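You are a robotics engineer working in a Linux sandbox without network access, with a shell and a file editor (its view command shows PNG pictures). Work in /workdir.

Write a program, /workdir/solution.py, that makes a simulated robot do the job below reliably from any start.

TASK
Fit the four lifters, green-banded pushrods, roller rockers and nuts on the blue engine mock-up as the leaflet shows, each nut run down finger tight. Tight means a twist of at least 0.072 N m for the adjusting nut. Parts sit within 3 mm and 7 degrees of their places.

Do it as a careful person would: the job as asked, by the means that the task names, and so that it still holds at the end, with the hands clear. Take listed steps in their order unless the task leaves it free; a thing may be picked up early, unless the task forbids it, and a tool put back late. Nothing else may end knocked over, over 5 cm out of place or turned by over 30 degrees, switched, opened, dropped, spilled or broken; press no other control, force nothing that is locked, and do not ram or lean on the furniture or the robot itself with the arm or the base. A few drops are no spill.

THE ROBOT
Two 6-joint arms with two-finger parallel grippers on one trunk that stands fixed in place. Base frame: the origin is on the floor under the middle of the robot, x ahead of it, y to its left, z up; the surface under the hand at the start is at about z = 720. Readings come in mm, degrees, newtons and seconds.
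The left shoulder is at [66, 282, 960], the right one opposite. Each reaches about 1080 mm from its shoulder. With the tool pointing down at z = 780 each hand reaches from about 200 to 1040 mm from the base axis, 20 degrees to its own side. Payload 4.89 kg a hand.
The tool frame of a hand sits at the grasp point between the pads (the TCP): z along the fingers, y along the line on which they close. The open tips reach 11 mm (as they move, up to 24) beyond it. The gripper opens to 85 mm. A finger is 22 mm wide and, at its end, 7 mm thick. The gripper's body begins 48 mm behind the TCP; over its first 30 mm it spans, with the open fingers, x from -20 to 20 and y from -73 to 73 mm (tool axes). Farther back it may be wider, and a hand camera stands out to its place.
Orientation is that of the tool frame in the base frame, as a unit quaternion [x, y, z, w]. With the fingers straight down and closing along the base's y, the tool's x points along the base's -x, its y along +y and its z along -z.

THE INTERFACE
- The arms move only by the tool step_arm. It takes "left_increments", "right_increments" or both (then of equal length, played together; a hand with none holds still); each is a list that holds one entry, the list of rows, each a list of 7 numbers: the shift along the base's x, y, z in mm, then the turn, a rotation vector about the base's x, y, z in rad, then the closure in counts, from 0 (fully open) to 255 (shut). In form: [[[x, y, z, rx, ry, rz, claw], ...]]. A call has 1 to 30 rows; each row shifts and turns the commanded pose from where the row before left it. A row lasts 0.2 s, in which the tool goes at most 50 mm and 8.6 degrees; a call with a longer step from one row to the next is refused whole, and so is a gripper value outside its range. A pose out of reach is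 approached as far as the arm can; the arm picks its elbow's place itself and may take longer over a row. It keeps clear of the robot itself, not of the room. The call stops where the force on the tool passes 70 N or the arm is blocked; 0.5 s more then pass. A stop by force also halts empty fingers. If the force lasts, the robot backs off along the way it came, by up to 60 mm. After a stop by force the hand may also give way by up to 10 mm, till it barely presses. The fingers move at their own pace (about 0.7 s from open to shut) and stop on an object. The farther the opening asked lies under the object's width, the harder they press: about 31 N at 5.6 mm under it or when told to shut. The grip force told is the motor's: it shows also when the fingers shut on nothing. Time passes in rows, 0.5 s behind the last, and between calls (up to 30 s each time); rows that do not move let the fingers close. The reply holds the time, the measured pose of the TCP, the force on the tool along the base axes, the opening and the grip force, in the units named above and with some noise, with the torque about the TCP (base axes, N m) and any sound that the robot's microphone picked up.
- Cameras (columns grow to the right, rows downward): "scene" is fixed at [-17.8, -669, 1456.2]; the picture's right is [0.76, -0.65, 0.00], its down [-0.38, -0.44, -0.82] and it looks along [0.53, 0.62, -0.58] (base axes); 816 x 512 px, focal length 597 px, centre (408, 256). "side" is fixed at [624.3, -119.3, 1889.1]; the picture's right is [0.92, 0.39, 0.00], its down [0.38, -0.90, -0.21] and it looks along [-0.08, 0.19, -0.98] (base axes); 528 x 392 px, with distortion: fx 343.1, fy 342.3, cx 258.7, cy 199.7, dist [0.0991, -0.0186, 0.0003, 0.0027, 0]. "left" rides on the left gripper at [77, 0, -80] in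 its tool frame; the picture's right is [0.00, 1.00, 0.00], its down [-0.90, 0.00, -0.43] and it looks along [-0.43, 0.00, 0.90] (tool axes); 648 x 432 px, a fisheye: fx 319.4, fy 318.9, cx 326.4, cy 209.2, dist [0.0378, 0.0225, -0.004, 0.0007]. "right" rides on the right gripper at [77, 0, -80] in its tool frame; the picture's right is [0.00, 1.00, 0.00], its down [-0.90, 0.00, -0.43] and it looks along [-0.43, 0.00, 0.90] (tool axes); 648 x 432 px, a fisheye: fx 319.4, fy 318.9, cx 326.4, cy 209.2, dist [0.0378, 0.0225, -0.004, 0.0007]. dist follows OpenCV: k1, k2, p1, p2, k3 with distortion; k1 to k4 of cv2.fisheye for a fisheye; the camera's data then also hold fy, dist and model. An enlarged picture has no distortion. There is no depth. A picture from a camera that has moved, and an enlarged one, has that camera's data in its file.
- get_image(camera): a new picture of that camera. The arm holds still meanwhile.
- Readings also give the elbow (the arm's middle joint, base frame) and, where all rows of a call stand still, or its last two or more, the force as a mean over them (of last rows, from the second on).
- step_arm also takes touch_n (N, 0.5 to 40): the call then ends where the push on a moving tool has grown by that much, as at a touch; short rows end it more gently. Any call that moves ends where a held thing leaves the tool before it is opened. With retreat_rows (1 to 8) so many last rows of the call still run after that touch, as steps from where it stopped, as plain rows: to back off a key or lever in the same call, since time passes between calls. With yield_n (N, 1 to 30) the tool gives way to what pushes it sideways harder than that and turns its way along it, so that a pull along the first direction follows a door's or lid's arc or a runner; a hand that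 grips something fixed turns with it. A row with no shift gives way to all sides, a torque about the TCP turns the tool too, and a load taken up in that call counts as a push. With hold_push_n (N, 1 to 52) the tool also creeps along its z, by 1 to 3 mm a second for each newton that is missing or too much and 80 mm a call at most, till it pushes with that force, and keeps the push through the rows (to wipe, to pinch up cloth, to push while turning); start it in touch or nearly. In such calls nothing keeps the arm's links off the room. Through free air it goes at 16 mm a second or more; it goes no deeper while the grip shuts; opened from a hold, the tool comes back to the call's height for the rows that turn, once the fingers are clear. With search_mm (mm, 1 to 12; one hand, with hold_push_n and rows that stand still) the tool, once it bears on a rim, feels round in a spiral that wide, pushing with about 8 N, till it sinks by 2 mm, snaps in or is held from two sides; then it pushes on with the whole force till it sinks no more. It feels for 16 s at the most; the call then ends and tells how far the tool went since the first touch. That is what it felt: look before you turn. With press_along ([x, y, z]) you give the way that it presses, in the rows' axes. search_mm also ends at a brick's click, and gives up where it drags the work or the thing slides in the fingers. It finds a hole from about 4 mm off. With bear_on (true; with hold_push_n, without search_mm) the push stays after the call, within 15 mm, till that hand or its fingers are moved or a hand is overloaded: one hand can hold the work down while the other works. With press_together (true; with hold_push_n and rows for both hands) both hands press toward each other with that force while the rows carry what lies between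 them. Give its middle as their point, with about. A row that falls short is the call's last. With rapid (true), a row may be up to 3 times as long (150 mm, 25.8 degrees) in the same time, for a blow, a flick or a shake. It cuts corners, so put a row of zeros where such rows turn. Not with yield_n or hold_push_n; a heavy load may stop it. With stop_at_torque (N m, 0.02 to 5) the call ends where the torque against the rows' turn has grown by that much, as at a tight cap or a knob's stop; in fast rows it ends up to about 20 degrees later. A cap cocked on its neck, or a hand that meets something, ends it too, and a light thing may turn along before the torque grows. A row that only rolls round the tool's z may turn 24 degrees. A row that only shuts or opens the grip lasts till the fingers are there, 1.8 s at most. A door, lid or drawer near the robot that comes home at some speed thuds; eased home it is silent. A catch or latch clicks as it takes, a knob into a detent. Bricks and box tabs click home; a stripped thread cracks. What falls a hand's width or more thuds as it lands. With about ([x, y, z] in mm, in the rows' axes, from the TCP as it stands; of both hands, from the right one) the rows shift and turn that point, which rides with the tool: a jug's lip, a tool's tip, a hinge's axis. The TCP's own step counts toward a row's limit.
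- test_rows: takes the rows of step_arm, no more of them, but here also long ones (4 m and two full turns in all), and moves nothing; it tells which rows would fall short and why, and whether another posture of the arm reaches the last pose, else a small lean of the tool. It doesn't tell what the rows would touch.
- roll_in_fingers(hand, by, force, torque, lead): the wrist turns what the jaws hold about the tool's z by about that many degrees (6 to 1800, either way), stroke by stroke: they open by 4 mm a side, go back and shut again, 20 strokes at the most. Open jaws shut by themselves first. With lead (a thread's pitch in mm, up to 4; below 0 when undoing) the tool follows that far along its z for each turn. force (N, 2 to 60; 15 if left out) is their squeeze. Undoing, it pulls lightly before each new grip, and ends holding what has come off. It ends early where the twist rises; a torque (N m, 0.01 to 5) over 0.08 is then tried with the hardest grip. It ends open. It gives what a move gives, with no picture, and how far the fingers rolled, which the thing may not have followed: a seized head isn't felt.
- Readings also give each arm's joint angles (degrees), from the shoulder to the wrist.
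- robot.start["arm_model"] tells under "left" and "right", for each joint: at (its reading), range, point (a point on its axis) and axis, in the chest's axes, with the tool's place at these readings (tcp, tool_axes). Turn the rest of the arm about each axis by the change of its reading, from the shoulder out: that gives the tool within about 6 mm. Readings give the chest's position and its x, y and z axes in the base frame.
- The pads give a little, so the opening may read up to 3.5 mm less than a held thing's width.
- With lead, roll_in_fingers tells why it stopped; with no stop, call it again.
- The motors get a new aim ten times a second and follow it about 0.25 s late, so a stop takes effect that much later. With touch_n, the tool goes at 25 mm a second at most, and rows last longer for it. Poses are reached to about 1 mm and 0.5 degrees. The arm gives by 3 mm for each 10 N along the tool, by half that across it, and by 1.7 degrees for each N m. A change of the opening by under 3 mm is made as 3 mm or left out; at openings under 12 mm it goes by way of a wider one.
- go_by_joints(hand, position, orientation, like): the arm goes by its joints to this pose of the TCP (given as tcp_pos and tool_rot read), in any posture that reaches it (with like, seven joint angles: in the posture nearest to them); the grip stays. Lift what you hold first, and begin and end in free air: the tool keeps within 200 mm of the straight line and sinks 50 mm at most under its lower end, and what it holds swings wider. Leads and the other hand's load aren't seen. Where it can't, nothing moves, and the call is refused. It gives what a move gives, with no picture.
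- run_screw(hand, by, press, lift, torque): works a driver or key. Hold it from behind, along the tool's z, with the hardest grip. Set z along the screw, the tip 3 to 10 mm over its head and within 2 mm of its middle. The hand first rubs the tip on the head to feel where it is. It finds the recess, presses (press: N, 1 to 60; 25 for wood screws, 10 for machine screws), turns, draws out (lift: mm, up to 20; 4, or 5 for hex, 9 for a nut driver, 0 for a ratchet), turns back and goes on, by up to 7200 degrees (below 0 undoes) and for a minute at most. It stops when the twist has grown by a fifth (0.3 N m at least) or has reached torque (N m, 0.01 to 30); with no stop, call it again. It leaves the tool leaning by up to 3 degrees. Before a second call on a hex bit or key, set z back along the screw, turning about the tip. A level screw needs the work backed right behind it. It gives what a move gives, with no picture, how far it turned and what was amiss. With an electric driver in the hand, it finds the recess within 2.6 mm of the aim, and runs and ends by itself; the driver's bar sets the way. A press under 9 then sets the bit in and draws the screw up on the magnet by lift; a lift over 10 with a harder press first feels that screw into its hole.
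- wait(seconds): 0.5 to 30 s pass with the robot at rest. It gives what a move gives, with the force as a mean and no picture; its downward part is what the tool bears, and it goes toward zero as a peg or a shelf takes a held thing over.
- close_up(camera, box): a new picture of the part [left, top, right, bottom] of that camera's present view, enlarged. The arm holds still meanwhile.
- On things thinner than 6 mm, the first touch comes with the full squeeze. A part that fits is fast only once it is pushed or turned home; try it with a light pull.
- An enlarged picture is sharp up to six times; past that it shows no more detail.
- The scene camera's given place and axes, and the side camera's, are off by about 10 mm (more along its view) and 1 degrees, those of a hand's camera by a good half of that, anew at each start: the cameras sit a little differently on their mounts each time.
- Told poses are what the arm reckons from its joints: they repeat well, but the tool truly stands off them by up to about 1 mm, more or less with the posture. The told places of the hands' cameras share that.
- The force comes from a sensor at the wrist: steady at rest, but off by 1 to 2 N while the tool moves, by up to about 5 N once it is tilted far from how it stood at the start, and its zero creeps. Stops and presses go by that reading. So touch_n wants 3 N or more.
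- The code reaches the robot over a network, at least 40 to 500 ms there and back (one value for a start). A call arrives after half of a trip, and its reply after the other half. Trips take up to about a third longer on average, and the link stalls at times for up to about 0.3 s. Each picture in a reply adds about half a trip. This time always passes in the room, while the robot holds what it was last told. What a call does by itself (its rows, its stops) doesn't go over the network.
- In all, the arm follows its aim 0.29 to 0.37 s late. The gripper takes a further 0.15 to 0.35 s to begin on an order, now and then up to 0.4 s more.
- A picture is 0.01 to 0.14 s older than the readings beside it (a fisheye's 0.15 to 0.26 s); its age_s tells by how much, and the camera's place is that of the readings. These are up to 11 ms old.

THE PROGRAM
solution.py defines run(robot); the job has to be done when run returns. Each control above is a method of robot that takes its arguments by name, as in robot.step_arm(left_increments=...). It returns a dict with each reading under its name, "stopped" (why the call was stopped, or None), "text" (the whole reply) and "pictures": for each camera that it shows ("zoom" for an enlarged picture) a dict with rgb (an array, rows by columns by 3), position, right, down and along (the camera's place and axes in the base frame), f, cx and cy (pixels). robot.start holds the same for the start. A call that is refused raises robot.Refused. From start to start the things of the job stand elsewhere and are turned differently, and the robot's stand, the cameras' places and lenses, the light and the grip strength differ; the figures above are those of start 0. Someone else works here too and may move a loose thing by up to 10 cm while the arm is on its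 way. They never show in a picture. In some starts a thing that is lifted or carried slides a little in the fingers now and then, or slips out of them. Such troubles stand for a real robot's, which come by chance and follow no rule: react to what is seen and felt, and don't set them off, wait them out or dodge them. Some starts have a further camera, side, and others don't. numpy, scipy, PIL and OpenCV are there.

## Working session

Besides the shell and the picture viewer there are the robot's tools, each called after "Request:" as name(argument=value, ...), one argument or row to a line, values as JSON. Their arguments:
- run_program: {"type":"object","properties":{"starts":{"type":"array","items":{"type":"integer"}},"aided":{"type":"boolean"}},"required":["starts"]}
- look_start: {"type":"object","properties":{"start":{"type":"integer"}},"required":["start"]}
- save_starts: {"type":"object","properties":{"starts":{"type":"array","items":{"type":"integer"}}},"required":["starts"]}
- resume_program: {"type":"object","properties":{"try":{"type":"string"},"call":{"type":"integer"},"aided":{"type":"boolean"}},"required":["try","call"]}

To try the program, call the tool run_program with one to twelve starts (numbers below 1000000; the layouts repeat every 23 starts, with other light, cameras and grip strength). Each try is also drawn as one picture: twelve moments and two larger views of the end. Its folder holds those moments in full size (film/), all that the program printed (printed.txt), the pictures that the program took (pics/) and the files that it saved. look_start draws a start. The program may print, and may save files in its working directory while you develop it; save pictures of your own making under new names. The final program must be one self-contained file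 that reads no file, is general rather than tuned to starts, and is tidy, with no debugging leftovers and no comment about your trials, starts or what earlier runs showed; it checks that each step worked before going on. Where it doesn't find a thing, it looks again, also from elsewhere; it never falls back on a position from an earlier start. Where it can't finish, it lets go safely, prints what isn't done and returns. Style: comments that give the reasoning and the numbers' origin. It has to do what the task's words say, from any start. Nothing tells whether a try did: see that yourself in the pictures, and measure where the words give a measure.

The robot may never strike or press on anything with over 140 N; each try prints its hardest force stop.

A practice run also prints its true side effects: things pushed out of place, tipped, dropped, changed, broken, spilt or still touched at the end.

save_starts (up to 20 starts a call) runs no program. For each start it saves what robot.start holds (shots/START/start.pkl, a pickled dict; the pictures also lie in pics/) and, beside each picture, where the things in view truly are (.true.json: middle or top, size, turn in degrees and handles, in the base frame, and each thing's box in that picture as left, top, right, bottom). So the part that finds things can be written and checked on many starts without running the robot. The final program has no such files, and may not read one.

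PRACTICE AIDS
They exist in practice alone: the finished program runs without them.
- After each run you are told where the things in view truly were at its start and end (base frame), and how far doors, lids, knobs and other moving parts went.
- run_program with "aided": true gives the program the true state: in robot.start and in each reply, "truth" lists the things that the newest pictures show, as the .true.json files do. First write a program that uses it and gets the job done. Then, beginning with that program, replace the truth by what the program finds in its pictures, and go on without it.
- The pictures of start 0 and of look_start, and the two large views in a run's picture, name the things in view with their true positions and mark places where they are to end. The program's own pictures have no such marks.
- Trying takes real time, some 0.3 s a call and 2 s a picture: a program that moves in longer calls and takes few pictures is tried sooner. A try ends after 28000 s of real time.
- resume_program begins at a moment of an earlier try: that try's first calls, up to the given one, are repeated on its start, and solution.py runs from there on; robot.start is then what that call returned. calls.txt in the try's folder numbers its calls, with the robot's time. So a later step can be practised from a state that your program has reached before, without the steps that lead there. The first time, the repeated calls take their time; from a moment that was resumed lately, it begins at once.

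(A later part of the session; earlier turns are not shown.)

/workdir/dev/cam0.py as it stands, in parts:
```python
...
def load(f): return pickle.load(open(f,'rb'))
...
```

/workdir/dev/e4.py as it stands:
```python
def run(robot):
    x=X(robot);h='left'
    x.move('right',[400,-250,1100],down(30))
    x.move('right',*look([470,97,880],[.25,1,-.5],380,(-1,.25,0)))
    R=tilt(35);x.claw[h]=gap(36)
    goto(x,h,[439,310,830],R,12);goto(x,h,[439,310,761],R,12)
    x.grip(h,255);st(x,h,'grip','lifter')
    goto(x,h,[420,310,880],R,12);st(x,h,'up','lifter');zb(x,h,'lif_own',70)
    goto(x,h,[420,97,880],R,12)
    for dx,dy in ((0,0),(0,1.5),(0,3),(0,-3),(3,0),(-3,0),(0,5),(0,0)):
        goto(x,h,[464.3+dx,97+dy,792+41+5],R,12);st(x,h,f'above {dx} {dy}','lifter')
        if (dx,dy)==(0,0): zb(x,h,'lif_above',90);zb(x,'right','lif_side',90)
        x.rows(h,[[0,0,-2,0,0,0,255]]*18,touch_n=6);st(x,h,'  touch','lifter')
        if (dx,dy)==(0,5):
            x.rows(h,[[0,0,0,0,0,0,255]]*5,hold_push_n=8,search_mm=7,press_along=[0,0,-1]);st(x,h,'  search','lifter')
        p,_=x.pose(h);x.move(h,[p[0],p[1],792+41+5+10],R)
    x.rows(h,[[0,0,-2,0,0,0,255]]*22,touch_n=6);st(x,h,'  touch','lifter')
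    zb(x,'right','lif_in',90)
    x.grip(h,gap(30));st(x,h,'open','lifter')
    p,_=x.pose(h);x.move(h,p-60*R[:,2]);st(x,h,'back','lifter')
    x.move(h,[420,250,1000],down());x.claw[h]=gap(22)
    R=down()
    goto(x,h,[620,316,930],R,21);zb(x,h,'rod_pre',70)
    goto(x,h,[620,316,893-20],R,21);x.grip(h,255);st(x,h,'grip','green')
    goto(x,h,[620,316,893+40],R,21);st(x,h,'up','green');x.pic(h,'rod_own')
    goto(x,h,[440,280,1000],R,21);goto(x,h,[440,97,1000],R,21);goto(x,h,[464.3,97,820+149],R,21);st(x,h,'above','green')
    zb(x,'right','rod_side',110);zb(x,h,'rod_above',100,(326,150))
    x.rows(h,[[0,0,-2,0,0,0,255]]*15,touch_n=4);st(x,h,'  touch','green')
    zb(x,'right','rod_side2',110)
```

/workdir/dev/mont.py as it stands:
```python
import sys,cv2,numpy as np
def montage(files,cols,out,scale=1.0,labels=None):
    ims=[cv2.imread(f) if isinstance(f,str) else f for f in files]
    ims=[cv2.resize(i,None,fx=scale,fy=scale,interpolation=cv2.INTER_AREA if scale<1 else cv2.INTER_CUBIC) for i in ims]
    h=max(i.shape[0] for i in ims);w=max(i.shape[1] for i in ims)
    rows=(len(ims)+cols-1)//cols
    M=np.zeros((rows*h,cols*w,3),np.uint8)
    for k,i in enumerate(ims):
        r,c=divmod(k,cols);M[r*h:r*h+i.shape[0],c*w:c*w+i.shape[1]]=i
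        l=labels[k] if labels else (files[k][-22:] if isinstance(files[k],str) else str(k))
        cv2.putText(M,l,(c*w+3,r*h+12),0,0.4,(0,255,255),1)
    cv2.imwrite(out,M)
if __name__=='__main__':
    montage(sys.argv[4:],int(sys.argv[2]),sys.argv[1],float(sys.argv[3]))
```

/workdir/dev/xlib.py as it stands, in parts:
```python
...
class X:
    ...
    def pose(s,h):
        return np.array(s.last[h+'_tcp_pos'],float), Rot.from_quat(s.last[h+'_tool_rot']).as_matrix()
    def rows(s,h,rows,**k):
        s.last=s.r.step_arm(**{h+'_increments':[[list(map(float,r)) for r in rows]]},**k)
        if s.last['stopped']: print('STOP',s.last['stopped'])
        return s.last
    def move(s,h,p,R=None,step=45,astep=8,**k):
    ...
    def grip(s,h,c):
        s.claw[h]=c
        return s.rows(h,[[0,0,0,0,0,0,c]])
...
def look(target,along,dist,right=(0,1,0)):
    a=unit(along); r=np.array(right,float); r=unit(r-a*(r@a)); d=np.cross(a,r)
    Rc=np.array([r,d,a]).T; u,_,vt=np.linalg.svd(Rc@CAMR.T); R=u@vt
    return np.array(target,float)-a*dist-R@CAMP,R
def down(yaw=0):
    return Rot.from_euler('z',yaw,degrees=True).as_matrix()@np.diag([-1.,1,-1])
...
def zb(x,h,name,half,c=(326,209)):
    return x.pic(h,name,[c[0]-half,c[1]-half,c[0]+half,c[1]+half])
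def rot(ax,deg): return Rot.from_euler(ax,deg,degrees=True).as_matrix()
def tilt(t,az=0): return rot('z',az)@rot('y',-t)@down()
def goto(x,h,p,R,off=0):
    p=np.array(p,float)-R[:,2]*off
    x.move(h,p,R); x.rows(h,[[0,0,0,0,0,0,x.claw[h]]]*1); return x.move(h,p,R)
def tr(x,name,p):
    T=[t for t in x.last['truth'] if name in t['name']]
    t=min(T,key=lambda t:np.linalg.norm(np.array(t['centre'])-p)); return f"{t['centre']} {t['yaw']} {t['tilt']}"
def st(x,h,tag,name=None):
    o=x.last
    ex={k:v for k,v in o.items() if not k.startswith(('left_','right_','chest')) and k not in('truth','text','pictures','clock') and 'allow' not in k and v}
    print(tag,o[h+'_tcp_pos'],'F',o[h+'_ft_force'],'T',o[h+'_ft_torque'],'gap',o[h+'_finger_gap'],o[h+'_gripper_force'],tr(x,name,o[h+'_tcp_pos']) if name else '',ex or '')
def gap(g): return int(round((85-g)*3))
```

Request:
run_program(
  starts=[0],
  aided=true,
)

```text
start 0: the program ran to its end; ended at 144 s after 91 calls; force stops 0; side effects: vt rod0 is still touched; picture: runs/007_start0/film.png
truly, at the start (base frame, mm): solid lifter middle [396.0, 212.0, 731.0], turned -102.0 degrees; green-banded pushrod middle [620.0, 316.0, 809.0], turned -93.0 degrees; roller rocker middle [611.0, -148.0, 741.0], turned 92.0 degrees; solid lifter middle [362.0, 354.0, 745.0], turned 62.0 degrees; green-banded pushrod middle [615.0, 220.0, 809.0], turned -93.0 degrees; roller rocker middle [480.0, -376.0, 739.0], turned 15.0 degrees; solid lifter middle [586.0, 353.0, 745.0], turned 37.0 degrees; green-banded pushrod middle [685.0, 313.0, 809.0], turned -93.0 degrees; roller rocker middle [706.0, -55.0, 739.0], turned 163.0 degrees; solid lifter middle [439.0, 310.0, 745.0], turned -71.0 degrees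; green-banded pushrod middle [682.0, 265.0, 809.0], turned -93.0 degrees; roller rocker middle [713.0, -161.0, 739.0], turned 137.0 degrees; adjusting nut middle [382.0, -144.0, 728.0], turned -13.0 degrees; adjusting nut middle [697.0, -304.0, 728.0], turned -57.0 degrees; adjusting nut middle [416.0, -310.0, 740.0], turned -107.0 degrees; adjusting nut middle [650.0, -342.0, 728.0], turned -44.0 degrees
truly, at the end (base frame, mm): solid lifter middle [396.0, 212.0, 731.0], turned -102.0 degrees; green-banded pushrod middle [464.0, 97.0, 874.0], turned -92.0 degrees; roller rocker middle [611.0, -148.0, 741.0], turned 92.0 degrees; solid lifter middle [362.0, 354.0, 745.0], turned 62.0 degrees; green-banded pushrod middle [615.0, 220.0, 809.0], turned -93.0 degrees; roller rocker middle [480.0, -376.0, 739.0], turned 15.0 degrees; solid lifter middle [586.0, 353.0, 745.0], turned 37.0 degrees; green-banded pushrod middle [685.0, 313.0, 809.0], turned -93.0 degrees; roller rocker middle [706.0, -55.0, 739.0], turned 163.0 degrees; solid lifter middle [439.0, 310.0, 745.0], turned -71.0 degrees; green-banded pushrod middle [682.0, 265.0, 809.0], turned -93.0 degrees; roller rocker middle [713.0, -161.0, 739.0], turned 137.0 degrees; adjusting nut middle [382.0, -144.0, 728.0], turned -13.0 degrees; adjusting nut middle [697.0, -304.0, 728.0], turned -57.0 degrees; adjusting nut middle [416.0, -310.0, 740.0], turned -107.0 degrees; adjusting nut middle [650.0, -342.0, 728.0], turned -44.0 degrees
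 gap 0.0 22.9 [396.0, 212.0, 731.0] -102.0 90 {'stopped': "stopped in row 18 (left hand): the force on the tool changed by as much as was asked; the commanded pose now lies on the row's line, as far along as the tool got", 'stopped in row 18 (left hand)': "the force on the tool changed by as much as was asked; the commanded pose now lies on the row's line, as far along as the tool got"}
STOP stopped in row 5 (left hand): it sank and bears again, or is held from two sides; the commanded pose is now the measured one
  search [457.8, 96.0, 809.6] F [1.1, 0.2, 1.2] T [0.01, 0.14, -0.02] gap 0.0 22.4 [396.0, 212.0, 731.0] -102.0 90 {'stopped': 'stopped in row 5 (left hand): it sank and bears again, or is held from two sides; the commanded pose is now the measured one', 'the left tool went since the first touch': [-0.4, -4.9, -6.6], 'stopped in row 5 (left hand)': 'it sank and bears again, or is held from two sides; the commanded pose is now the measured one'}
above 0 0 [457.3, 97.3, 847.9] F [0.4, -0.2, 0.0] T [0.03, 0.1, -0.01] gap 0.0 22.7 [396.0, 212.0, 731.0] -102.0 90 
  touch [457.8, 96.7, 811.6] F [0.0, -0.3, 0.2] T [0.04, 0.07, 0.01] gap 0.0 22.3 [396.0, 212.0, 731.0] -102.0 90 
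STOP stopped in row 22 (left hand): the force on the tool changed by as much as was asked; the commanded pose now lies on the row's line, as far along as the tool got
  touch [458.2, 96.1, 809.9] F [2.0, -2.9, 0.3] T [0.01, 0.08, -0.02] gap 0.0 22.5 [396.0, 212.0, 731.0] -102.0 90 {'stopped': "stopped in row 22 (left hand): the force on the tool changed by as much as was asked; the commanded pose now lies on the row's line, as far along as the tool got", 'stopped in row 22 (left hand)': "the force on the tool changed by as much as was asked; the commanded pose now lies on the row's line, as far along as the tool got"}
open [458.6, 96.8, 811.3] F [2.3, 0.4, 3.0] T [0.06, 0.03, 0.03] gap 28.1 0.1 [396.0, 212.0, 731.0] -102.0 90 
back [423.9, 96.9, 858.9] F [0.5, -0.2, -0.5] T [0.03, 0.06, -0.02] gap 30.4 0.0 [396.0, 212.0, 731.0] -102.0 90 
grip [620.4, 316.1, 894.0] F [0.0, -0.2, -0.1] T [-0.03, 0.02, 0.0] gap 8.1 30.6 [620.0, 316.0, 809.0] -93.0 2 
up [620.0, 315.7, 953.6] F [-0.1, -0.2, -0.8] T [0.03, -0.01, 0.0] gap 8.1 30.9 [619.0, 316.0, 868.0] -92.0 1 
above [464.5, 97.1, 990.4] F [-0.2, -0.4, -0.1] T [0.05, -0.03, 0.0] gap 8.1 30.6 [464.0, 97.0, 905.0] -92.0 1 
  touch [464.6, 97.0, 959.5] F [0.3, -0.4, -0.2] T [0.06, 0.06, 0.01] gap 8.1 30.8 [464.0, 97.0, 874.0] -92.0 1
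```

```bash
cd /workdir; grep -v ^STOP runs/007_start0/printed.txt | cut -c1-170|head -20; cd runs/007_start0; python3 ../../dev/mont.py ../../tmp/a.png 4 0.6 lif_own.png lif_above.png lif_side.png lif_in.png rod_pre.png rod_own.png rod_above.png rod_side2.png
```

```text
grip [437.3, 309.9, 849.9] F [0.4, -0.2, 0.1] T [0.04, 0.11, 0.0] gap 0.0 22.4 [439.0, 310.0, 745.0] -71.0 0 
up [437.3, 309.9, 849.9] F [0.7, -0.1, 0.3] T [0.02, 0.16, 0.0] gap 0.0 22.5 [439.0, 310.0, 745.0] -71.0 0 {'left hand out of reach, approached as far as the arm can': "r
above 0 0 [457.4, 96.6, 848.0] F [0.1, -0.5, 0.2] T [0.06, 0.08, 0.02] gap 0.0 23.0 [396.0, 212.0, 731.0] -102.0 90 
  touch [457.4, 96.4, 812.5] F [0.7, -0.2, 0.2] T [0.04, 0.15, 0.0] gap 0.0 22.1 [396.0, 212.0, 731.0] -102.0 90 
above 0 1.5 [456.8, 98.6, 847.0] F [0.6, -0.4, -0.4] T [0.06, 0.09, 0.02] gap 0.0 22.8 [396.0, 212.0, 731.0] -102.0 90 
  touch [456.8, 98.8, 811.7] F [0.6, -1.6, 1.9] T [0.04, 0.11, 0.01] gap 0.0 22.6 [396.0, 212.0, 731.0] -102.0 90 
above 0 3 [457.4, 99.6, 848.4] F [0.2, 0.4, -0.4] T [-0.03, 0.05, -0.07] gap 0.0 22.5 [396.0, 212.0, 731.0] -102.0 90 
  touch [457.4, 99.7, 812.3] F [0.1, -0.2, 0.0] T [0.03, 0.08, 0.01] gap 0.0 23.1 [396.0, 212.0, 731.0] -102.0 90 
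above 0 -3 [457.2, 94.0, 847.8] F [0.5, 0.4, -0.2] T [-0.03, 0.11, -0.06] gap 0.0 22.1 [396.0, 212.0, 731.0] -102.0 90 
  touch [457.2, 94.1, 811.9] F [0.3, -0.1, 0.4] T [0.03, 0.12, 0.0] gap 0.0 23.2 [396.0, 212.0, 731.0] -102.0 90 
above 3 0 [460.4, 97.4, 847.3] F [0.4, -0.3, 0.0] T [0.05, 0.1, 0.01] gap 0.0 22.8 [396.0, 212.0, 731.0] -102.0 90 
  touch [460.5, 97.3, 811.1] F [0.1, 0.5, 0.2] T [-0.04, 0.08, -0.06] gap 0.0 22.8 [396.0, 212.0, 731.0] -102.0 90 
above -3 0 [454.2, 97.8, 848.1] F [0.7, -0.2, -0.1] T [0.05, 0.13, 0.01] gap 0.0 22.4 [396.0, 212.0, 731.0] -102.0 90 
  touch [454.3, 97.2, 812.3] F [1.1, -1.0, 1.8] T [0.03, 0.06, -0.01] gap 0.0 22.0 [396.0, 212.0, 731.0] -102.0 90 
above 0 5 [457.7, 102.1, 847.7] F [0.3, -0.5, -0.1] T [0.06, 0.08, 0.02] gap 0.0 22.5 [396.0, 212.0, 731.0] -102.0 90 
  touch [458.2, 101.3, 816.6] F [0.4, -0.5, -0.2] T [0.05, 0.05, 0.01] gap 0.0 22.9 [396.0, 212.0, 731.0] -102.0 90 {'stopped': "stopped in row 18 (left hand): the force 
  search [457.8, 96.0, 809.6] F [1.1, 0.2, 1.2] T [0.01, 0.14, -0.02] gap 0.0 22.4 [396.0, 212.0, 731.0] -102.0 90 {'stopped': 'stopped in row 5 (left hand): it sank and 
above 0 0 [457.3, 97.3, 847.9] F [0.4, -0.2, 0.0] T [0.03, 0.1, -0.01] gap 0.0 22.7 [396.0, 212.0, 731.0] -102.0 90 
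  touch [457.8, 96.7, 811.6] F [0.0, -0.3, 0.2] T [0.04, 0.07, 0.01] gap 0.0 22.3 [396.0, 212.0, 731.0] -102.0 90 
  touch [458.2, 96.1, 809.9] F [2.0, -2.9, 0.3] T [0.01, 0.08, -0.02] gap 0.0 22.5 [396.0, 212.0, 731.0] -102.0 90 {'stopped': "stopped in row 22 (left hand): the force o
```

View /workdir/tmp/a.png

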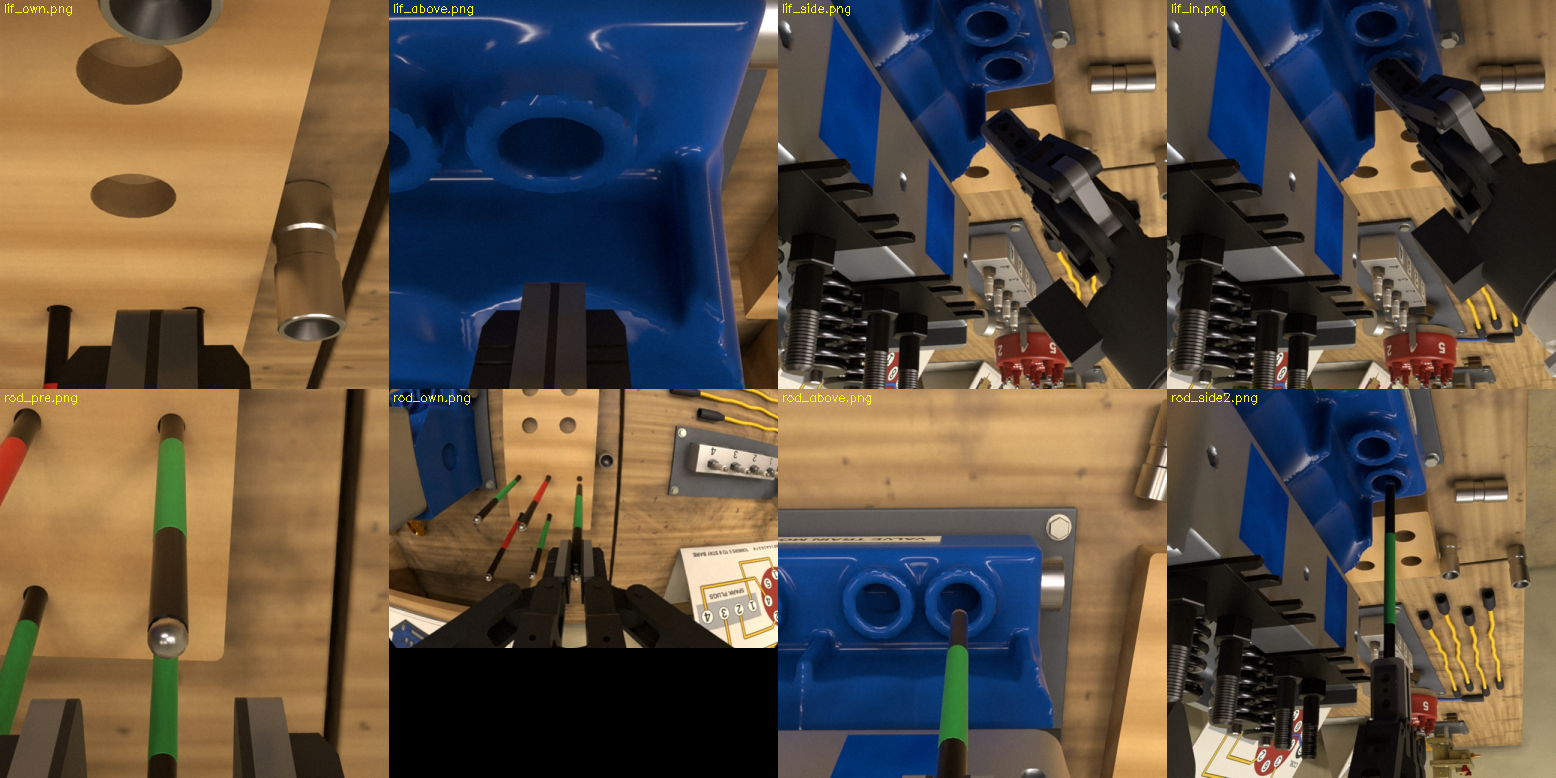

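```bash
cd /workdir; cat >> dev/xlib.py <<'E'
def ik(h,p,R):
    M=np.diag([1,1 if h=='left' else -1,1.]);p=M@p;R=M@R@M
    P=p-242*R[:,2]-[60,420,960];rho=np.hypot(*P[:2]);psi=np.arctan2(P[1],P[0])+np.arcsin(134/rho)
    A=rot('z',-np.degrees(psi))@R@np.diag([-1,1,-1.]);a,dl,q6=Rot.from_matrix(A).as_euler('YXZ')
    r=np.sqrt(rho**2-134**2)-100*np.cos(a);z=P[2]+100*np.sin(a)
    q3=np.arccos((r*r+z*z-425**2-392**2)/(2*425*392));q2=np.arctan2(r,z)-np.arctan2(392*np.sin(q3),425+392*np.cos(q3))
    return np.degrees([-psi,q2,q3,q2+q3-a,np.pi/2+dl,q6])
E
python3 - <<'E'
import sys,glob;sys.path.insert(0,'dev')
from xlib import *
for f in sorted(glob.glob('runs/005_start0/*.pkl'))[::7]+['runs/007_start0/lif_own.pkl','runs/007_start0/lif_in.pkl']:
    r=pickle.load(open(f,'rb'))['read'];h='left' if '/l' in f else 'right'
    q=ik(h,np.array(r[h+'_tcp_pos']),Rot.from_quat(r[h+'_tool_rot']).as_matrix())
    print(h,q,q-np.delete(r[h+'_joint angles'],2))
for t in (25,35):
  for az in (-135,-90,-45,0,45,90,135): print(t,az,ik('left',np.array([439,310,770.]),tilt(t,az)))
E
```

```text
left [ -9.3   4.5 128.2 109.7  93.7  -8.5] [ 0.   0.   0.   0.   0.1 -0. ]
right [27.3 39.3 36.9 53.6 78.7 25. ] [-0.   0.1 -0.1 -0.1  0.   0. ]
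right [ 51.9  23.1  88.1 105.2 107.4  61.2] [-0. -0. -0.  0.  0.  0.]
right [ -34.8    7.8  129.8  123.    70.  -127.6] [-0.   0.   0.  -0.1 -0.1 -0.1]
right [ 35.8  18.7 152.7 196.1 106.7  32.1] [-0.1 -0.1 -0.  -0.2 -0.1 -0.1]
right [-2.8 25.4 63.3 69.9 78.5 24.6] [ 0.  -0.  -0.1 -0.1  0.  -0. ]
right [-26.9  -0.3  94.8  75.7  99.3 -25.6] [-0.  -0.  -0.  -0.  -0.1 -0.1]
right [22.7 12.9 79.5 71.3 90.2  3.4] [-0.   0.  -0.1 -0.1  0.  -0. ]
left [ -5.8   8.7 158.9 200.8  86.7  -4.7] [-0.   0.1 -0.1 -0.1  0.   0.1]
left [ 32.4  28.  136.1 194.4 107.7  27.1] [-0.  -0.  -0.1 -0.1  0.   0.1]
25 -135 [ -12.4   18.9  130.1  127.6   76.9 -149.9]
25 -90 [ -19.5   15.4  143.2  149.8   66.5 -111.4]
25 -45 [-18.7  20.  154.9 186.5  67.7 -61.4]
25 0 [ -5.1  27.  155.6 207.5  87.9  -4.6]
25 45 [  8.7  23.6 147.  186.  109.9  50.9]
25 90 [ 11.3  21.2 134.7 150.7 114.5 102.4]
25 135 [  6.   22.4 124.9 127.3 105.4 143.7]
35 -135 [ -14.9   22.7  125.2  116.7   73.3 -154.6]
35 -90 [ -25.    17.4  142.8  143.8   58.7 -119.6]
35 -45 [-26.1  28.1 159.3 200.3  57.1 -67.3]
35 0 [ -5.9  41.4 158.8 235.   86.6  -4.8]
35 45 [ 14.   30.5 147.6 197.9 119.5  53.7]
35 90 [ 16.1  24.7 131.6 145.3 123.4 109.4]
35 135 [  8.7  26.9 118.3 115.7 109.9 148.9]
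```

```bash
cd /workdir; python3 - <<'E'
s=open('dev/e4.py').read()
s=s.replace("R=tilt(35);x.claw","R=tilt(35,55);x.claw").replace("    goto(x,h,[420,97,880],R,12)","    R=tilt(35);goto(x,h,[420,97,880],R,12)")
s+='''
    p,_=x.pose(h);foot=p+[0,0,-170]
    x.rows(h,[[0,0,0,0,np.radians(1),0,255]]*9,about=[0,0,-166],touch_n=5);st(x,h,'lean','green')
    zb(x,'right','rod_side3',110);zb(x,h,'rod_lean',100,(326,190))
    x.grip(h,gap(20));st(x,h,'open','green')
    p,R=x.pose(h);x.move(h,p-60*R[:,2]);st(x,h,'back','green')
    zb(x,'right','rod_side4',110);zb(x,h,'rod_done',100,(326,190))
    x.move(h,[450,400,1100],down())
'''
open('dev/e4.py','w').write(s)
s=open('dev/xlib.py').read().replace("        if s.last['stopped']: print('STOP',s.last['stopped'])\n","").replace("ex={k:v for","ex={k:str(v)[:70] for").replace("'pictures','clock')","'pictures','clock','stopped')")
open('dev/xlib.py','w').write(s)
E
cat dev/xlib.py dev/e4.py > solution.py
```

```text
(no output)
```

Request:
run_program(
  starts=[0],
  aided=true,
)

```text
start 0: the program ran to its end; ended at 129 s after 99 calls; force stops 0; side effects: none; picture: runs/008_start0/film.png
truly, at the start (base frame, mm): solid lifter middle [396.0, 212.0, 731.0], turned -102.0 degrees; green-banded pushrod middle [620.0, 316.0, 809.0], turned -93.0 degrees; roller rocker middle [611.0, -148.0, 741.0], turned 92.0 degrees; solid lifter middle [362.0, 354.0, 745.0], turned 62.0 degrees; green-banded pushrod middle [615.0, 220.0, 809.0], turned -93.0 degrees; roller rocker middle [480.0, -376.0, 739.0], turned 15.0 degrees; solid lifter middle [586.0, 353.0, 745.0], turned 37.0 degrees; green-banded pushrod middle [685.0, 313.0, 809.0], turned -93.0 degrees; roller rocker middle [706.0, -55.0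, 739.0], turned 163.0 degrees; solid lifter middle [439.0, 310.0, 745.0], turned -71.0 degrees; green-banded pushrod middle [682.0, 265.0, 809.0], turned -93.0 degrees; roller rocker middle [713.0, -161.0, 739.0], turned 137.0 degrees; adjusting nut middle [382.0, -144.0, 728.0], turned -13.0 degrees; adjusting nut middle [697.0, -304.0, 728.0], turned -57.0 degrees; adjusting nut middle [416.0, -310.0, 740.0], turned -107.0 degrees; adjusting nut middle [650.0, -342.0, 728.0], turned -44.0 degrees
truly, at the end (base frame, mm): solid lifter middle [396.0, 212.0, 731.0], turned -102.0 degrees; green-banded pushrod middle [480.0, 96.0, 894.0], turned -93.0 degrees; roller rocker middle [611.0, -148.0, 741.0], turned 92.0 degrees; solid lifter middle [362.0, 354.0, 745.0], turned 62.0 degrees; green-banded pushrod middle [616.0, 221.0, 809.0], turned -93.0 degrees; roller rocker middle [480.0, -376.0, 739.0], turned 15.0 degrees; solid lifter middle [586.0, 353.0, 745.0], turned 37.0 degrees; green-banded pushrod middle [685.0, 314.0, 809.0], turned -93.0 degrees; roller rocker middle [706.0, -55.0, 739.0], turned 163.0 degrees; solid lifter middle [465.0, 96.0, 791.0], turned -123.0 degrees; green-banded pushrod middle [681.0, 266.0, 809.0], turned -93.0 degrees; roller rocker middle [713.0, -161.0, 739.0], turned 137.0 degrees; adjusting nut middle [382.0, -144.0, 728.0], turned -13.0 degrees; adjusting nut middle [697.0, -304.0, 728.0], turned -57.0 degrees; adjusting nut middle [416.0, -310.0, 740.0], turned -107.0 degrees; adjusting nut middle [650.0, -342.0, 728.0], turned -44.0 degrees
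7, 848.9] F [1.0, -0.1, 1.5] T [-0.04, 0.03, -0.04] gap 21.6 30.8 [461.0, 98.0, 819.0] -123.0 1 {'stopped in row 3 (left hand)': 'the force on the tool changed by as much as was asked; the commanded p'}
above 0 5 [457.2, 101.8, 849.1] F [-1.7, -1.6, 7.6] T [-0.03, 0.18, 0.0] gap 21.6 30.4 [465.0, 102.0, 819.0] -123.0 1 
  touch [457.4, 101.9, 848.8] F [0.1, 0.1, -0.1] T [0.01, 0.09, -0.02] gap 21.6 30.9 [465.0, 102.0, 819.0] -123.0 0 {'stopped in row 3 (left hand)': 'the force on the tool changed by as much as was asked; the commanded p'}
  search [457.4, 95.9, 821.2] F [0.2, -0.7, 0.5] T [0.09, 0.18, 0.05] gap 21.6 31.5 [465.0, 96.0, 791.0] -123.0 0 {'the left tool went since the first touch': '[-0.7, -6.2, -28.0]', 'stopped in row 5 (left hand)': 'it sank and bears again, or is held from two sides; the commanded pose'}
above 0 0 [457.8, 97.3, 848.1] F [0.4, 0.1, -1.3] T [0.0, 0.07, -0.03] gap 21.6 30.9 [465.0, 98.0, 818.0] -123.0 0 
  touch [457.6, 96.3, 847.3] F [0.4, -0.1, -1.4] T [0.02, 0.09, -0.03] gap 21.6 30.5 [465.0, 97.0, 817.0] -123.0 0 {'stopped in row 4 (left hand)': 'the force on the tool changed by as much as was asked; the commanded p'}
  touch [457.4, 96.5, 841.3] F [0.1, -0.6, -1.1] T [0.02, 0.07, 0.0] gap 21.6 30.5 [465.0, 96.0, 811.0] -123.0 0 {'stopped in row 5 (left hand)': 'the force on the tool changed by as much as was asked; the commanded p'}
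open [457.1, 97.9, 841.5] F [0.5, -0.2, 0.0] T [0.03, 0.11, -0.01] gap 29.9 0.1 [465.0, 96.0, 791.0] -123.0 0 
back [423.0, 97.3, 890.4] F [0.1, 0.0, 0.0] T [0.02, 0.07, -0.02] gap 29.9 0.0 [465.0, 96.0, 791.0] -123.0 0 
grip [620.1, 315.5, 894.6] F [0.0, -0.2, 0.4] T [0.01, 0.01, 0.0] gap 8.1 30.8 [619.0, 315.0, 809.0] -93.0 1 
up [619.6, 316.1, 953.4] F [0.2, -0.2, -0.8] T [0.03, 0.05, 0.0] gap 8.1 30.9 [619.0, 316.0, 868.0] -93.0 1 
above [463.6, 96.8, 990.0] F [0.0, -0.3, -0.5] T [0.03, 0.02, 0.01] gap 8.1 30.9 [463.0, 97.0, 904.0] -93.0 1 
  touch [464.4, 96.4, 981.5] F [0.1, -0.1, 0.6] T [-0.01, -0.07, 0.02] gap 8.1 31.2 [464.0, 96.0, 896.0] -93.0 1 {'stopped in row 7 (left hand)': 'the force on the tool changed by as much as was asked; the commanded p'}
lean [490.1, 96.5, 979.7] F [-1.2, -2.8, 0.1] T [-0.03, -0.09, 0.01] gap 8.1 30.3 [476.0, 96.0, 895.0] -93.0 10 
open [490.1, 96.6, 979.6] F [-0.5, -0.4, -0.2] T [0.05, -0.06, 0.0] gap 19.5 0.1 [480.0, 96.0, 894.0] -93.0 11 
back [499.6, 97.6, 1038.9] F [-0.2, -0.6, -0.4] T [0.08, -0.02, 0.0] gap 19.5 0.0 [480.0, 96.0, 894.0] -93.0 11
```

```bash
cd /workdir; grep -v ^STOP runs/008_start0/printed.txt | cut -c1-150|head -14; cd runs/008_start0; python3 ../../dev/mont.py ../../tmp/a.png 4 0.7 lif_own.png lif_above.png lif_side.png rod_above.png rod_side3.png rod_lean.png rod_side4.png rod_done.png
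```

```text
grip [436.1, 302.4, 774.9] F [2.4, -4.2, 21.9] T [-0.01, -0.14, 0.06] gap 21.6 30.7 [441.0, 308.0, 745.0] -68.0 0 
up [416.2, 304.5, 889.3] F [0.8, -0.1, -1.2] T [0.05, 0.12, 0.03] gap 21.6 30.8 [420.0, 310.0, 859.0] -68.0 0 
above 0 0 [456.9, 96.3, 847.7] F [0.1, -0.4, -1.1] T [0.05, 0.07, 0.02] gap 21.6 31.4 [464.0, 97.0, 818.0] -123.0 1 
  touch [457.7, 95.8, 820.9] F [1.0, -0.6, 0.1] T [0.01, 0.1, 0.01] gap 21.6 30.6 [465.0, 96.0, 791.0] -123.0 0 {'stopped in row 17 (left hand)': 'the
above 0 1.5 [457.6, 98.3, 848.5] F [1.6, -5.0, 2.1] T [-0.15, 0.0, -0.03] gap 21.6 30.9 [465.0, 98.0, 818.0] -122.0 0 
  touch [457.6, 98.1, 848.3] F [0.5, -1.6, -0.6] T [-0.04, 0.06, -0.01] gap 21.6 31.0 [465.0, 98.0, 818.0] -122.0 1 {'stopped in row 3 (left hand)': '
above 0 3 [457.3, 98.7, 849.1] F [0.8, -8.1, 5.5] T [-0.3, -0.01, -0.02] gap 21.6 30.8 [465.0, 99.0, 819.0] -123.0 0 
  touch [457.1, 100.1, 848.9] F [0.7, -0.4, 0.2] T [-0.01, 0.08, -0.01] gap 21.6 30.9 [465.0, 100.0, 819.0] -123.0 0 {'stopped in row 3 (left hand)': 
above 0 -3 [457.6, 93.6, 848.6] F [0.1, 0.5, -0.8] T [0.01, 0.08, -0.03] gap 21.6 30.6 [465.0, 94.0, 819.0] -123.0 0 
  touch [457.4, 94.5, 847.8] F [0.1, 0.4, -1.0] T [0.1, 0.08, 0.01] gap 21.6 30.8 [465.0, 95.0, 818.0] -123.0 0 {'stopped in row 3 (left hand)': 'the 
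above 3 0 [459.6, 96.2, 848.5] F [-2.9, -2.2, 2.0] T [-0.06, 0.23, -0.03] gap 21.6 31.4 [467.0, 96.0, 819.0] -123.0 0 
  touch [459.7, 96.9, 848.6] F [-1.6, -0.8, -0.5] T [-0.06, 0.11, -0.04] gap 21.6 30.7 [467.0, 97.0, 819.0] -123.0 0 {'stopped in row 3 (left hand)': 
above -3 0 [454.5, 97.0, 848.8] F [7.3, -1.5, 4.1] T [0.02, -0.19, 0.0] gap 21.6 30.8 [462.0, 97.0, 819.0] -123.0 1 
  touch [453.7, 97.7, 848.9] F [1.0, -0.1, 1.5] T [-0.04, 0.03, -0.04] gap 21.6 30.8 [461.0, 98.0, 819.0] -123.0 1 {'stopped in row 3 (left hand)': 't
```

View /workdir/tmp/a.png

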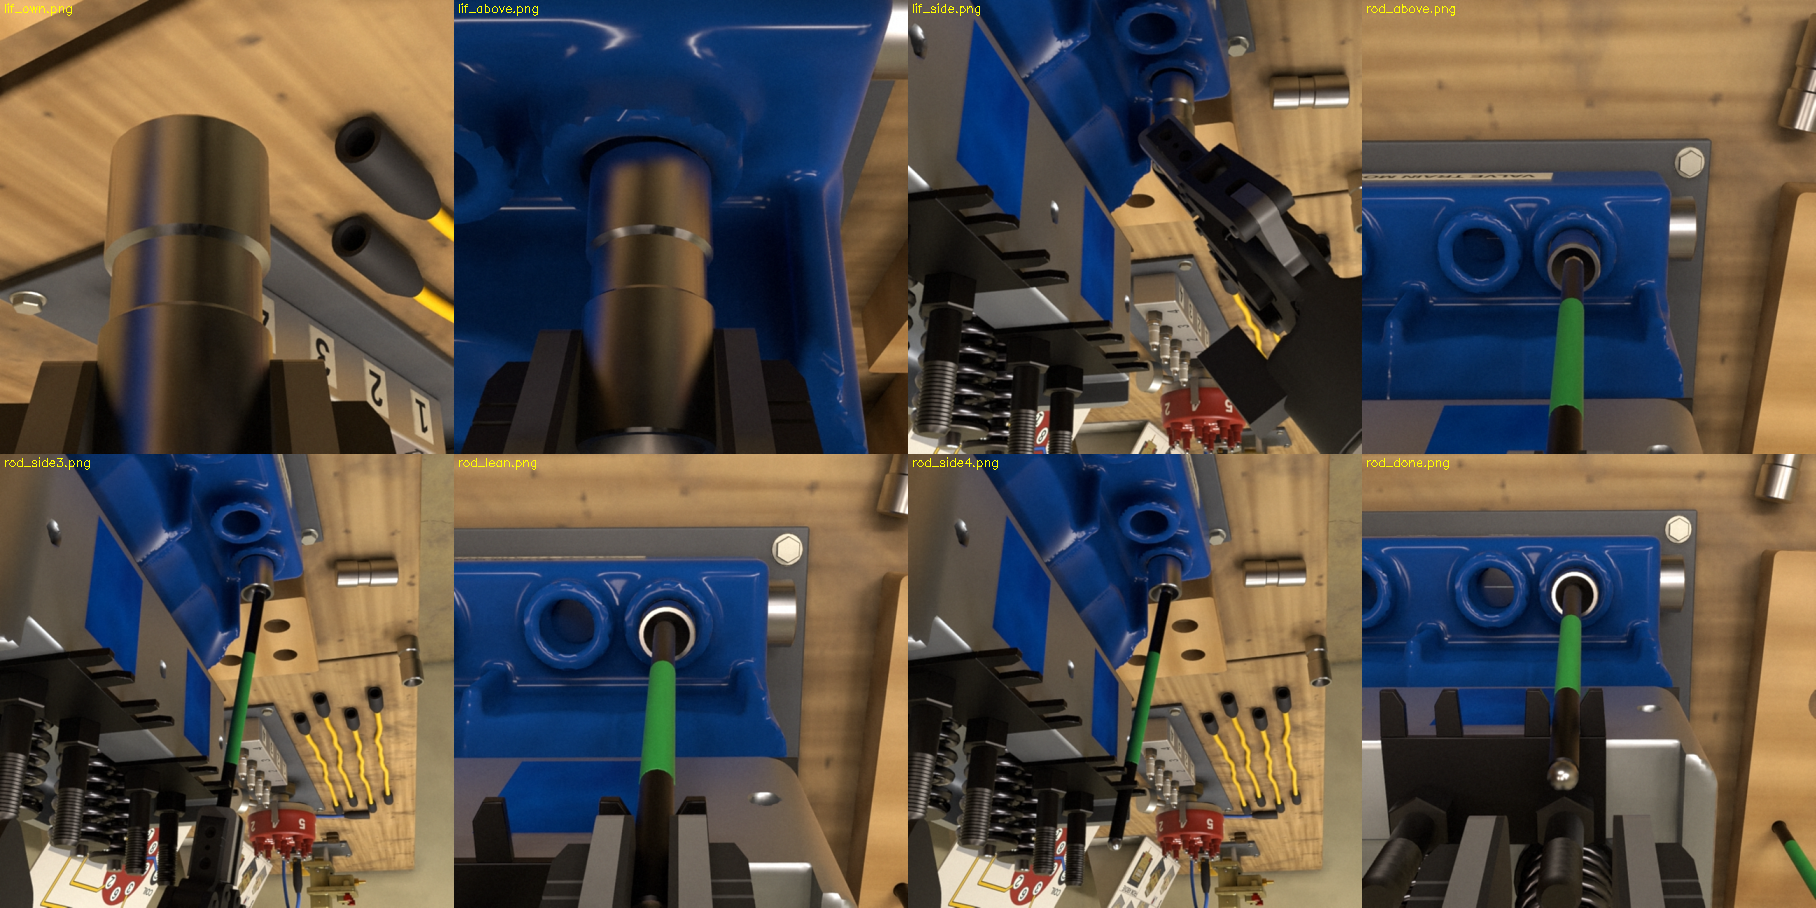

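```bash
cd /workdir; cat > dev/e5.py <<'E'
def run(robot):
    x=X(robot);h='right'
    x.move('left',[450,330,1100],down(-80))
    x.move('left',*look([518,96,985],[0,-1,-.25],300,(1,0,0)));x.grip('left',0)
    x.move(h,[600,-250,1100],down())
    R=tilt(-15,-43);x.claw[h]=gap(38)
    O=np.array([707.8,-156.2,735.5])
    goto(x,h,O+[0,0,150],R,13);goto(x,h,O+[0,0,50],R,13);zb(x,h,'rk_pre',90)
    goto(x,h,O,R,13);st(x,h,'down','rocker')
    x.grip(h,255);st(x,h,'grip','rocker')
    goto(x,h,O+[0,0,150],R,13);st(x,h,'up','rocker');zb(x,h,'rk_own',130,(326,270))
    x.move(h,[650,-200,1060],R)
    R=tilt(30)
    for dx,dy in ((0,0),(0,1),(0,2),(-2,0),(2,0),(0,-3),(0,0)):
        goto(x,h,[518+dx,96+dy,1016],R,13);st(x,h,f'above {dx} {dy}','rocker')
        if (dx,dy)==(0,0): zb(x,h,'rk_above',130,(326,240));zb(x,'left','rk_side',70)
        x.rows(h,[[0,0,-2,0,0,0,255]]*25,touch_n=5);st(x,h,'  touch','rocker')
        if (dx,dy) in((0,-3),(0,0)):
            x.rows(h,[[0,0,0,0,0,0,255]]*5,hold_push_n=6,search_mm=4,press_along=[0,0,-1]) if x.pose(h)[0][2]>990 else 0;st(x,h,'  search','rocker')
        p,_=x.pose(h)
        if (dx,dy)==(0,0):zb(x,'left','rk_side2',70);print(tr(x,'green',p))
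        x.move(h,[p[0],p[1],1030],R)
    x.rows(h,[[0,0,-2,0,0,0,255]]*28,touch_n=5);st(x,h,'  touch','rocker')
    x.rows(h,[[0,0,0,0,0,0,255]]*5,hold_push_n=6,search_mm=4,press_along=[0,0,-1]) if x.pose(h)[0][2]>990 else 0;st(x,h,'  search','rocker')
    x.grip(h,gap(31));st(x,h,'open','rocker')
    p,_=x.pose(h);x.move(h,p-70*R[:,2]);st(x,h,'back','rocker');print(tr(x,'green',p))
    zb(x,'left','rk_side3',50);zb(x,h,'rk_done',90)
    x.move(h,*look([518,96,990],[0,0,-1],190));zb(x,h,'rk_top',75)
E
cat dev/xlib.py dev/e5.py > solution.py
```

```text
(no output)
```

Request:
resume_program(
  try="008_start0",
  call=99,
  aided=true,
)

```text
start 0: the program ran to its end; ended at 283 s after 72 calls; force stops 4, the hardest at 135 N; side effects: none; picture: runs/009_start0/film.png
truly, at the start (base frame, mm): solid lifter middle [396.0, 212.0, 731.0], turned -102.0 degrees; green-banded pushrod middle [620.0, 316.0, 809.0], turned -93.0 degrees; roller rocker middle [611.0, -148.0, 741.0], turned 92.0 degrees; solid lifter middle [362.0, 354.0, 745.0], turned 62.0 degrees; green-banded pushrod middle [615.0, 220.0, 809.0], turned -93.0 degrees; roller rocker middle [480.0, -376.0, 739.0], turned 15.0 degrees; solid lifter middle [586.0, 353.0, 745.0], turned 37.0 degrees; green-banded pushrod middle [685.0, 313.0, 809.0], turned -93.0 degrees; roller rocker middle [706.0, -55.0, 739.0], turned 163.0 degrees; solid lifter middle [439.0, 310.0, 745.0], turned -71.0 degrees; green-banded pushrod middle [682.0, 265.0, 809.0], turned -93.0 degrees; roller rocker middle [713.0, -161.0, 739.0], turned 137.0 degrees; adjusting nut middle [382.0, -144.0, 728.0], turned -13.0 degrees; adjusting nut middle [697.0, -304.0, 728.0], turned -57.0 degrees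; adjusting nut middle [416.0, -310.0, 740.0], turned -107.0 degrees; adjusting nut middle [650.0, -342.0, 728.0], turned -44.0 degrees
truly, at the end (base frame, mm): solid lifter middle [396.0, 212.0, 731.0], turned -102.0 degrees; green-banded pushrod middle [480.0, 96.0, 894.0], turned -93.0 degrees; roller rocker middle [611.0, -148.0, 741.0], turned 92.0 degrees; solid lifter middle [362.0, 354.0, 745.0], turned 62.0 degrees; green-banded pushrod middle [616.0, 221.0, 809.0], turned -93.0 degrees; roller rocker middle [480.0, -376.0, 739.0], turned 15.0 degrees; solid lifter middle [586.0, 353.0, 745.0], turned 37.0 degrees; green-banded pushrod middle [685.0, 314.0, 809.0], turned -93.0 degrees; roller rocker middle [706.0, -55.0, 739.0], turned 163.0 degrees; solid lifter middle [465.0, 96.0, 791.0], turned -123.0 degrees; green-banded pushrod middle [681.0, 266.0, 809.0], turned -93.0 degrees; roller rocker middle [713.0, -161.0, 739.0], turned 137.0 degrees; adjusting nut middle [382.0, -144.0, 728.0], turned -13.0 degrees; adjusting nut middle [697.0, -304.0, 728.0], turned -57.0 degrees; adjusting nut middle [416.0, -310.0, 740.0], turned -107.0 degrees; adjusting nut middle [650.0, -342.0, 728.0], turned -44.0 degrees
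stops so far': '4, the hardest at 135 N'}
  touch [513.7, 95.9, 1021.7] F [-0.9, 0.5, -0.2] T [-0.06, -0.23, -0.02] gap 0.0 24.7 [706.0, -55.0, 739.0] 163.0 45 {'stops so far': '4, the hardest at 135 N', 'stopped in row 6 (right hand)': 'the force on the tool changed by as much as was asked; the commanded p'}
above 0 -3 [511.5, 93.3, 1027.3] F [-0.6, -0.2, -0.7] T [0.02, -0.18, 0.02] gap 0.0 24.5 [706.0, -55.0, 739.0] 163.0 45 {'stops so far': '4, the hardest at 135 N'}
  touch [511.1, 93.2, 1021.7] F [-1.8, 0.0, -0.4] T [-0.02, -0.23, 0.0] gap 0.0 24.5 [706.0, -55.0, 739.0] 163.0 45 {'stops so far': '4, the hardest at 135 N', 'stopped in row 5 (right hand)': 'the force on the tool changed by as much as was asked; the commanded p'}
  search [502.5, 95.1, 1016.4] F [-4.7, -2.4, 5.4] T [-0.07, -0.21, -0.03] gap 0.0 24.7 [706.0, -55.0, 739.0] 163.0 45 {'the right tool went since the first touch': '[-8.7, 2.1, -5.1]', 'stops so far': '4, the hardest at 135 N'}
above 0 0 [511.9, 95.6, 1027.3] F [-1.3, -0.1, -1.8] T [-0.01, -0.34, 0.01] gap 0.0 24.5 [706.0, -55.0, 739.0] 163.0 45 {'stops so far': '4, the hardest at 135 N'}
  touch [510.8, 96.1, 1021.3] F [-1.8, -0.5, -0.9] T [0.07, -0.31, 0.05] gap 0.0 24.3 [706.0, -55.0, 739.0] 163.0 45 {'stops so far': '4, the hardest at 135 N', 'stopped in row 6 (right hand)': 'the force on the tool changed by as much as was asked; the commanded p'}
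  search [508.1, 95.6, 1019.5] F [-5.4, -1.8, 4.7] T [-0.03, -0.24, 0.0] gap 0.0 24.9 [706.0, -55.0, 739.0] 163.0 45 {'the right tool went since the first touch': '[-2.9, -0.4, -1.7]', 'stops so far': '4, the hardest at 135 N'}
[480.0, 96.0, 894.0] -93.0 11
  touch [509.2, 96.0, 1020.2] F [-2.1, -0.3, -0.4] T [0.07, -0.3, 0.04] gap 0.0 25.0 [706.0, -55.0, 739.0] 163.0 45 {'stops so far': '4, the hardest at 135 N', 'stopped in row 6 (right hand)': 'the force on the tool changed by as much as was asked; the commanded p'}
  search [506.8, 95.7, 1018.7] F [-3.2, 0.0, 4.6] T [0.08, -0.32, 0.05] gap 0.0 24.7 [706.0, -55.0, 739.0] 163.0 45 {'the right tool went since the first touch': '[-2.3, 0.1, -1.3]', 'stops so far': '4, the hardest at 135 N'}
open [506.7, 95.8, 1018.7] F [-1.4, -0.7, -0.8] T [0.08, -0.27, 0.04] gap 30.7 0.1 [706.0, -55.0, 739.0] 163.0 45 {'stops so far': '4, the hardest at 135 N'}
back [473.1, 95.5, 1076.1] F [-1.3, -0.4, -2.0] T [0.06, -0.35, 0.04] gap 30.7 0.1 [706.0, -55.0, 739.0] 163.0 45 {'stops so far': '4, the hardest at 135 N'}
[480.0, 96.0, 894.0] -93.0 11
```

```bash
cd /workdir; cat runs/009_start0/printed.txt | cut -c1-290|head -5; python3 -c "
import pickle
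p=pickle.load(open('runs/009_start0/rk_pre.pkl','rb'));print({k:v for k,v in p['read'].items() if k!='truth' and not k.startswith('left')})";cd runs/009_start0; ls film; python3 ../../dev/mont.py ../../tmp/a.png 3 0.7 rk_pre.png rk_own.png film/0[1-4]*
```

```text
down [705.8, -156.9, 827.0] F [-7.3, 0.7, 2.5] T [-0.08, -0.55, 0.31] gap 38.0 0.0 [713.0, -161.0, 739.0] 137.0 45 {'stops so far': '4, the hardest at 135 N', 'stopped in row 2 (right hand)': 'the force on the tool passed its limit at 88 N (the readings are from '}
grip [707.1, -157.4, 827.6] F [0.2, 0.9, 2.4] T [-0.24, 0.05, 0.02] gap 0.0 25.4 [713.0, -161.0, 739.0] 137.0 45 {'stops so far': '4, the hardest at 135 N'}
up [710.9, -158.3, 897.0] F [1.2, 0.5, 1.1] T [-0.12, 0.18, 0.06] gap 0.0 24.6 [713.0, -161.0, 739.0] 137.0 45 {'stops so far': '4, the hardest at 135 N'}
above 0 0 [511.4, 95.8, 1027.1] F [-0.7, 0.1, -0.8] T [-0.01, -0.19, -0.01] gap 0.0 24.5 [706.0, -55.0, 739.0] 163.0 45 {'stops so far': '4, the hardest at 135 N'}
  touch [511.5, 95.8, 1021.6] F [-0.9, -0.3, -0.6] T [0.04, -0.18, 0.04] gap 0.0 25.1 [706.0, -55.0, 739.0] 163.0 45 {'stops so far': '4, the hardest at 135 N', 'stopped in row 5 (right hand)': 'the force on the tool changed by as much as was asked; the commanded p'}
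{'stopped': 'stopped in row 2 (right hand): the force on the tool passed its limit at 135 N (the readings are from after the stop); the commanded pose is now the measured one', 'clock': 146.4, 'right_tcp_pos': [706.0, -157.7, 847.0], 'right_tool_rot': [0.351, 0.929, 0.074, -0.087], 'right_ft_force': [-3.6, 0.7, 2.4], 'right_ft_torque': [0.0, -0.19, 0.19], 'right_finger_gap': 38.0, 'right_gripper_force': 0.0, 'right_joint angles': [6.7, 37.6, 0.0, 84.0, 116.6, 77.8, 47.6], 'right_elbow': [317.0, -382.9, 1297.1], "right joints allow a turn about the tool's z of": [120.0, -220.0], 'chest position': [0.1, 0.1, 960.0], 'chest axes': [[1.0, 0.0, 0.0001], [0.0, 1.0, 0.0], [-0.0001, 0.0, 1.0]], 'stops so far': '2, the hardest at 135 N', 'stopped in row 2 (right hand)': 'the force on the tool passed its limit at 135 N (the readings are from after the stop); the commanded pose is now the measured one'}
00_0s.png
01_18s.png
02_36s.png
03_53s.png
04_78s.png
05_96s.png
06_107s.png
07_126s.png
08_149s.png
09_192s.png
10_231s.png
11_283s.png
```

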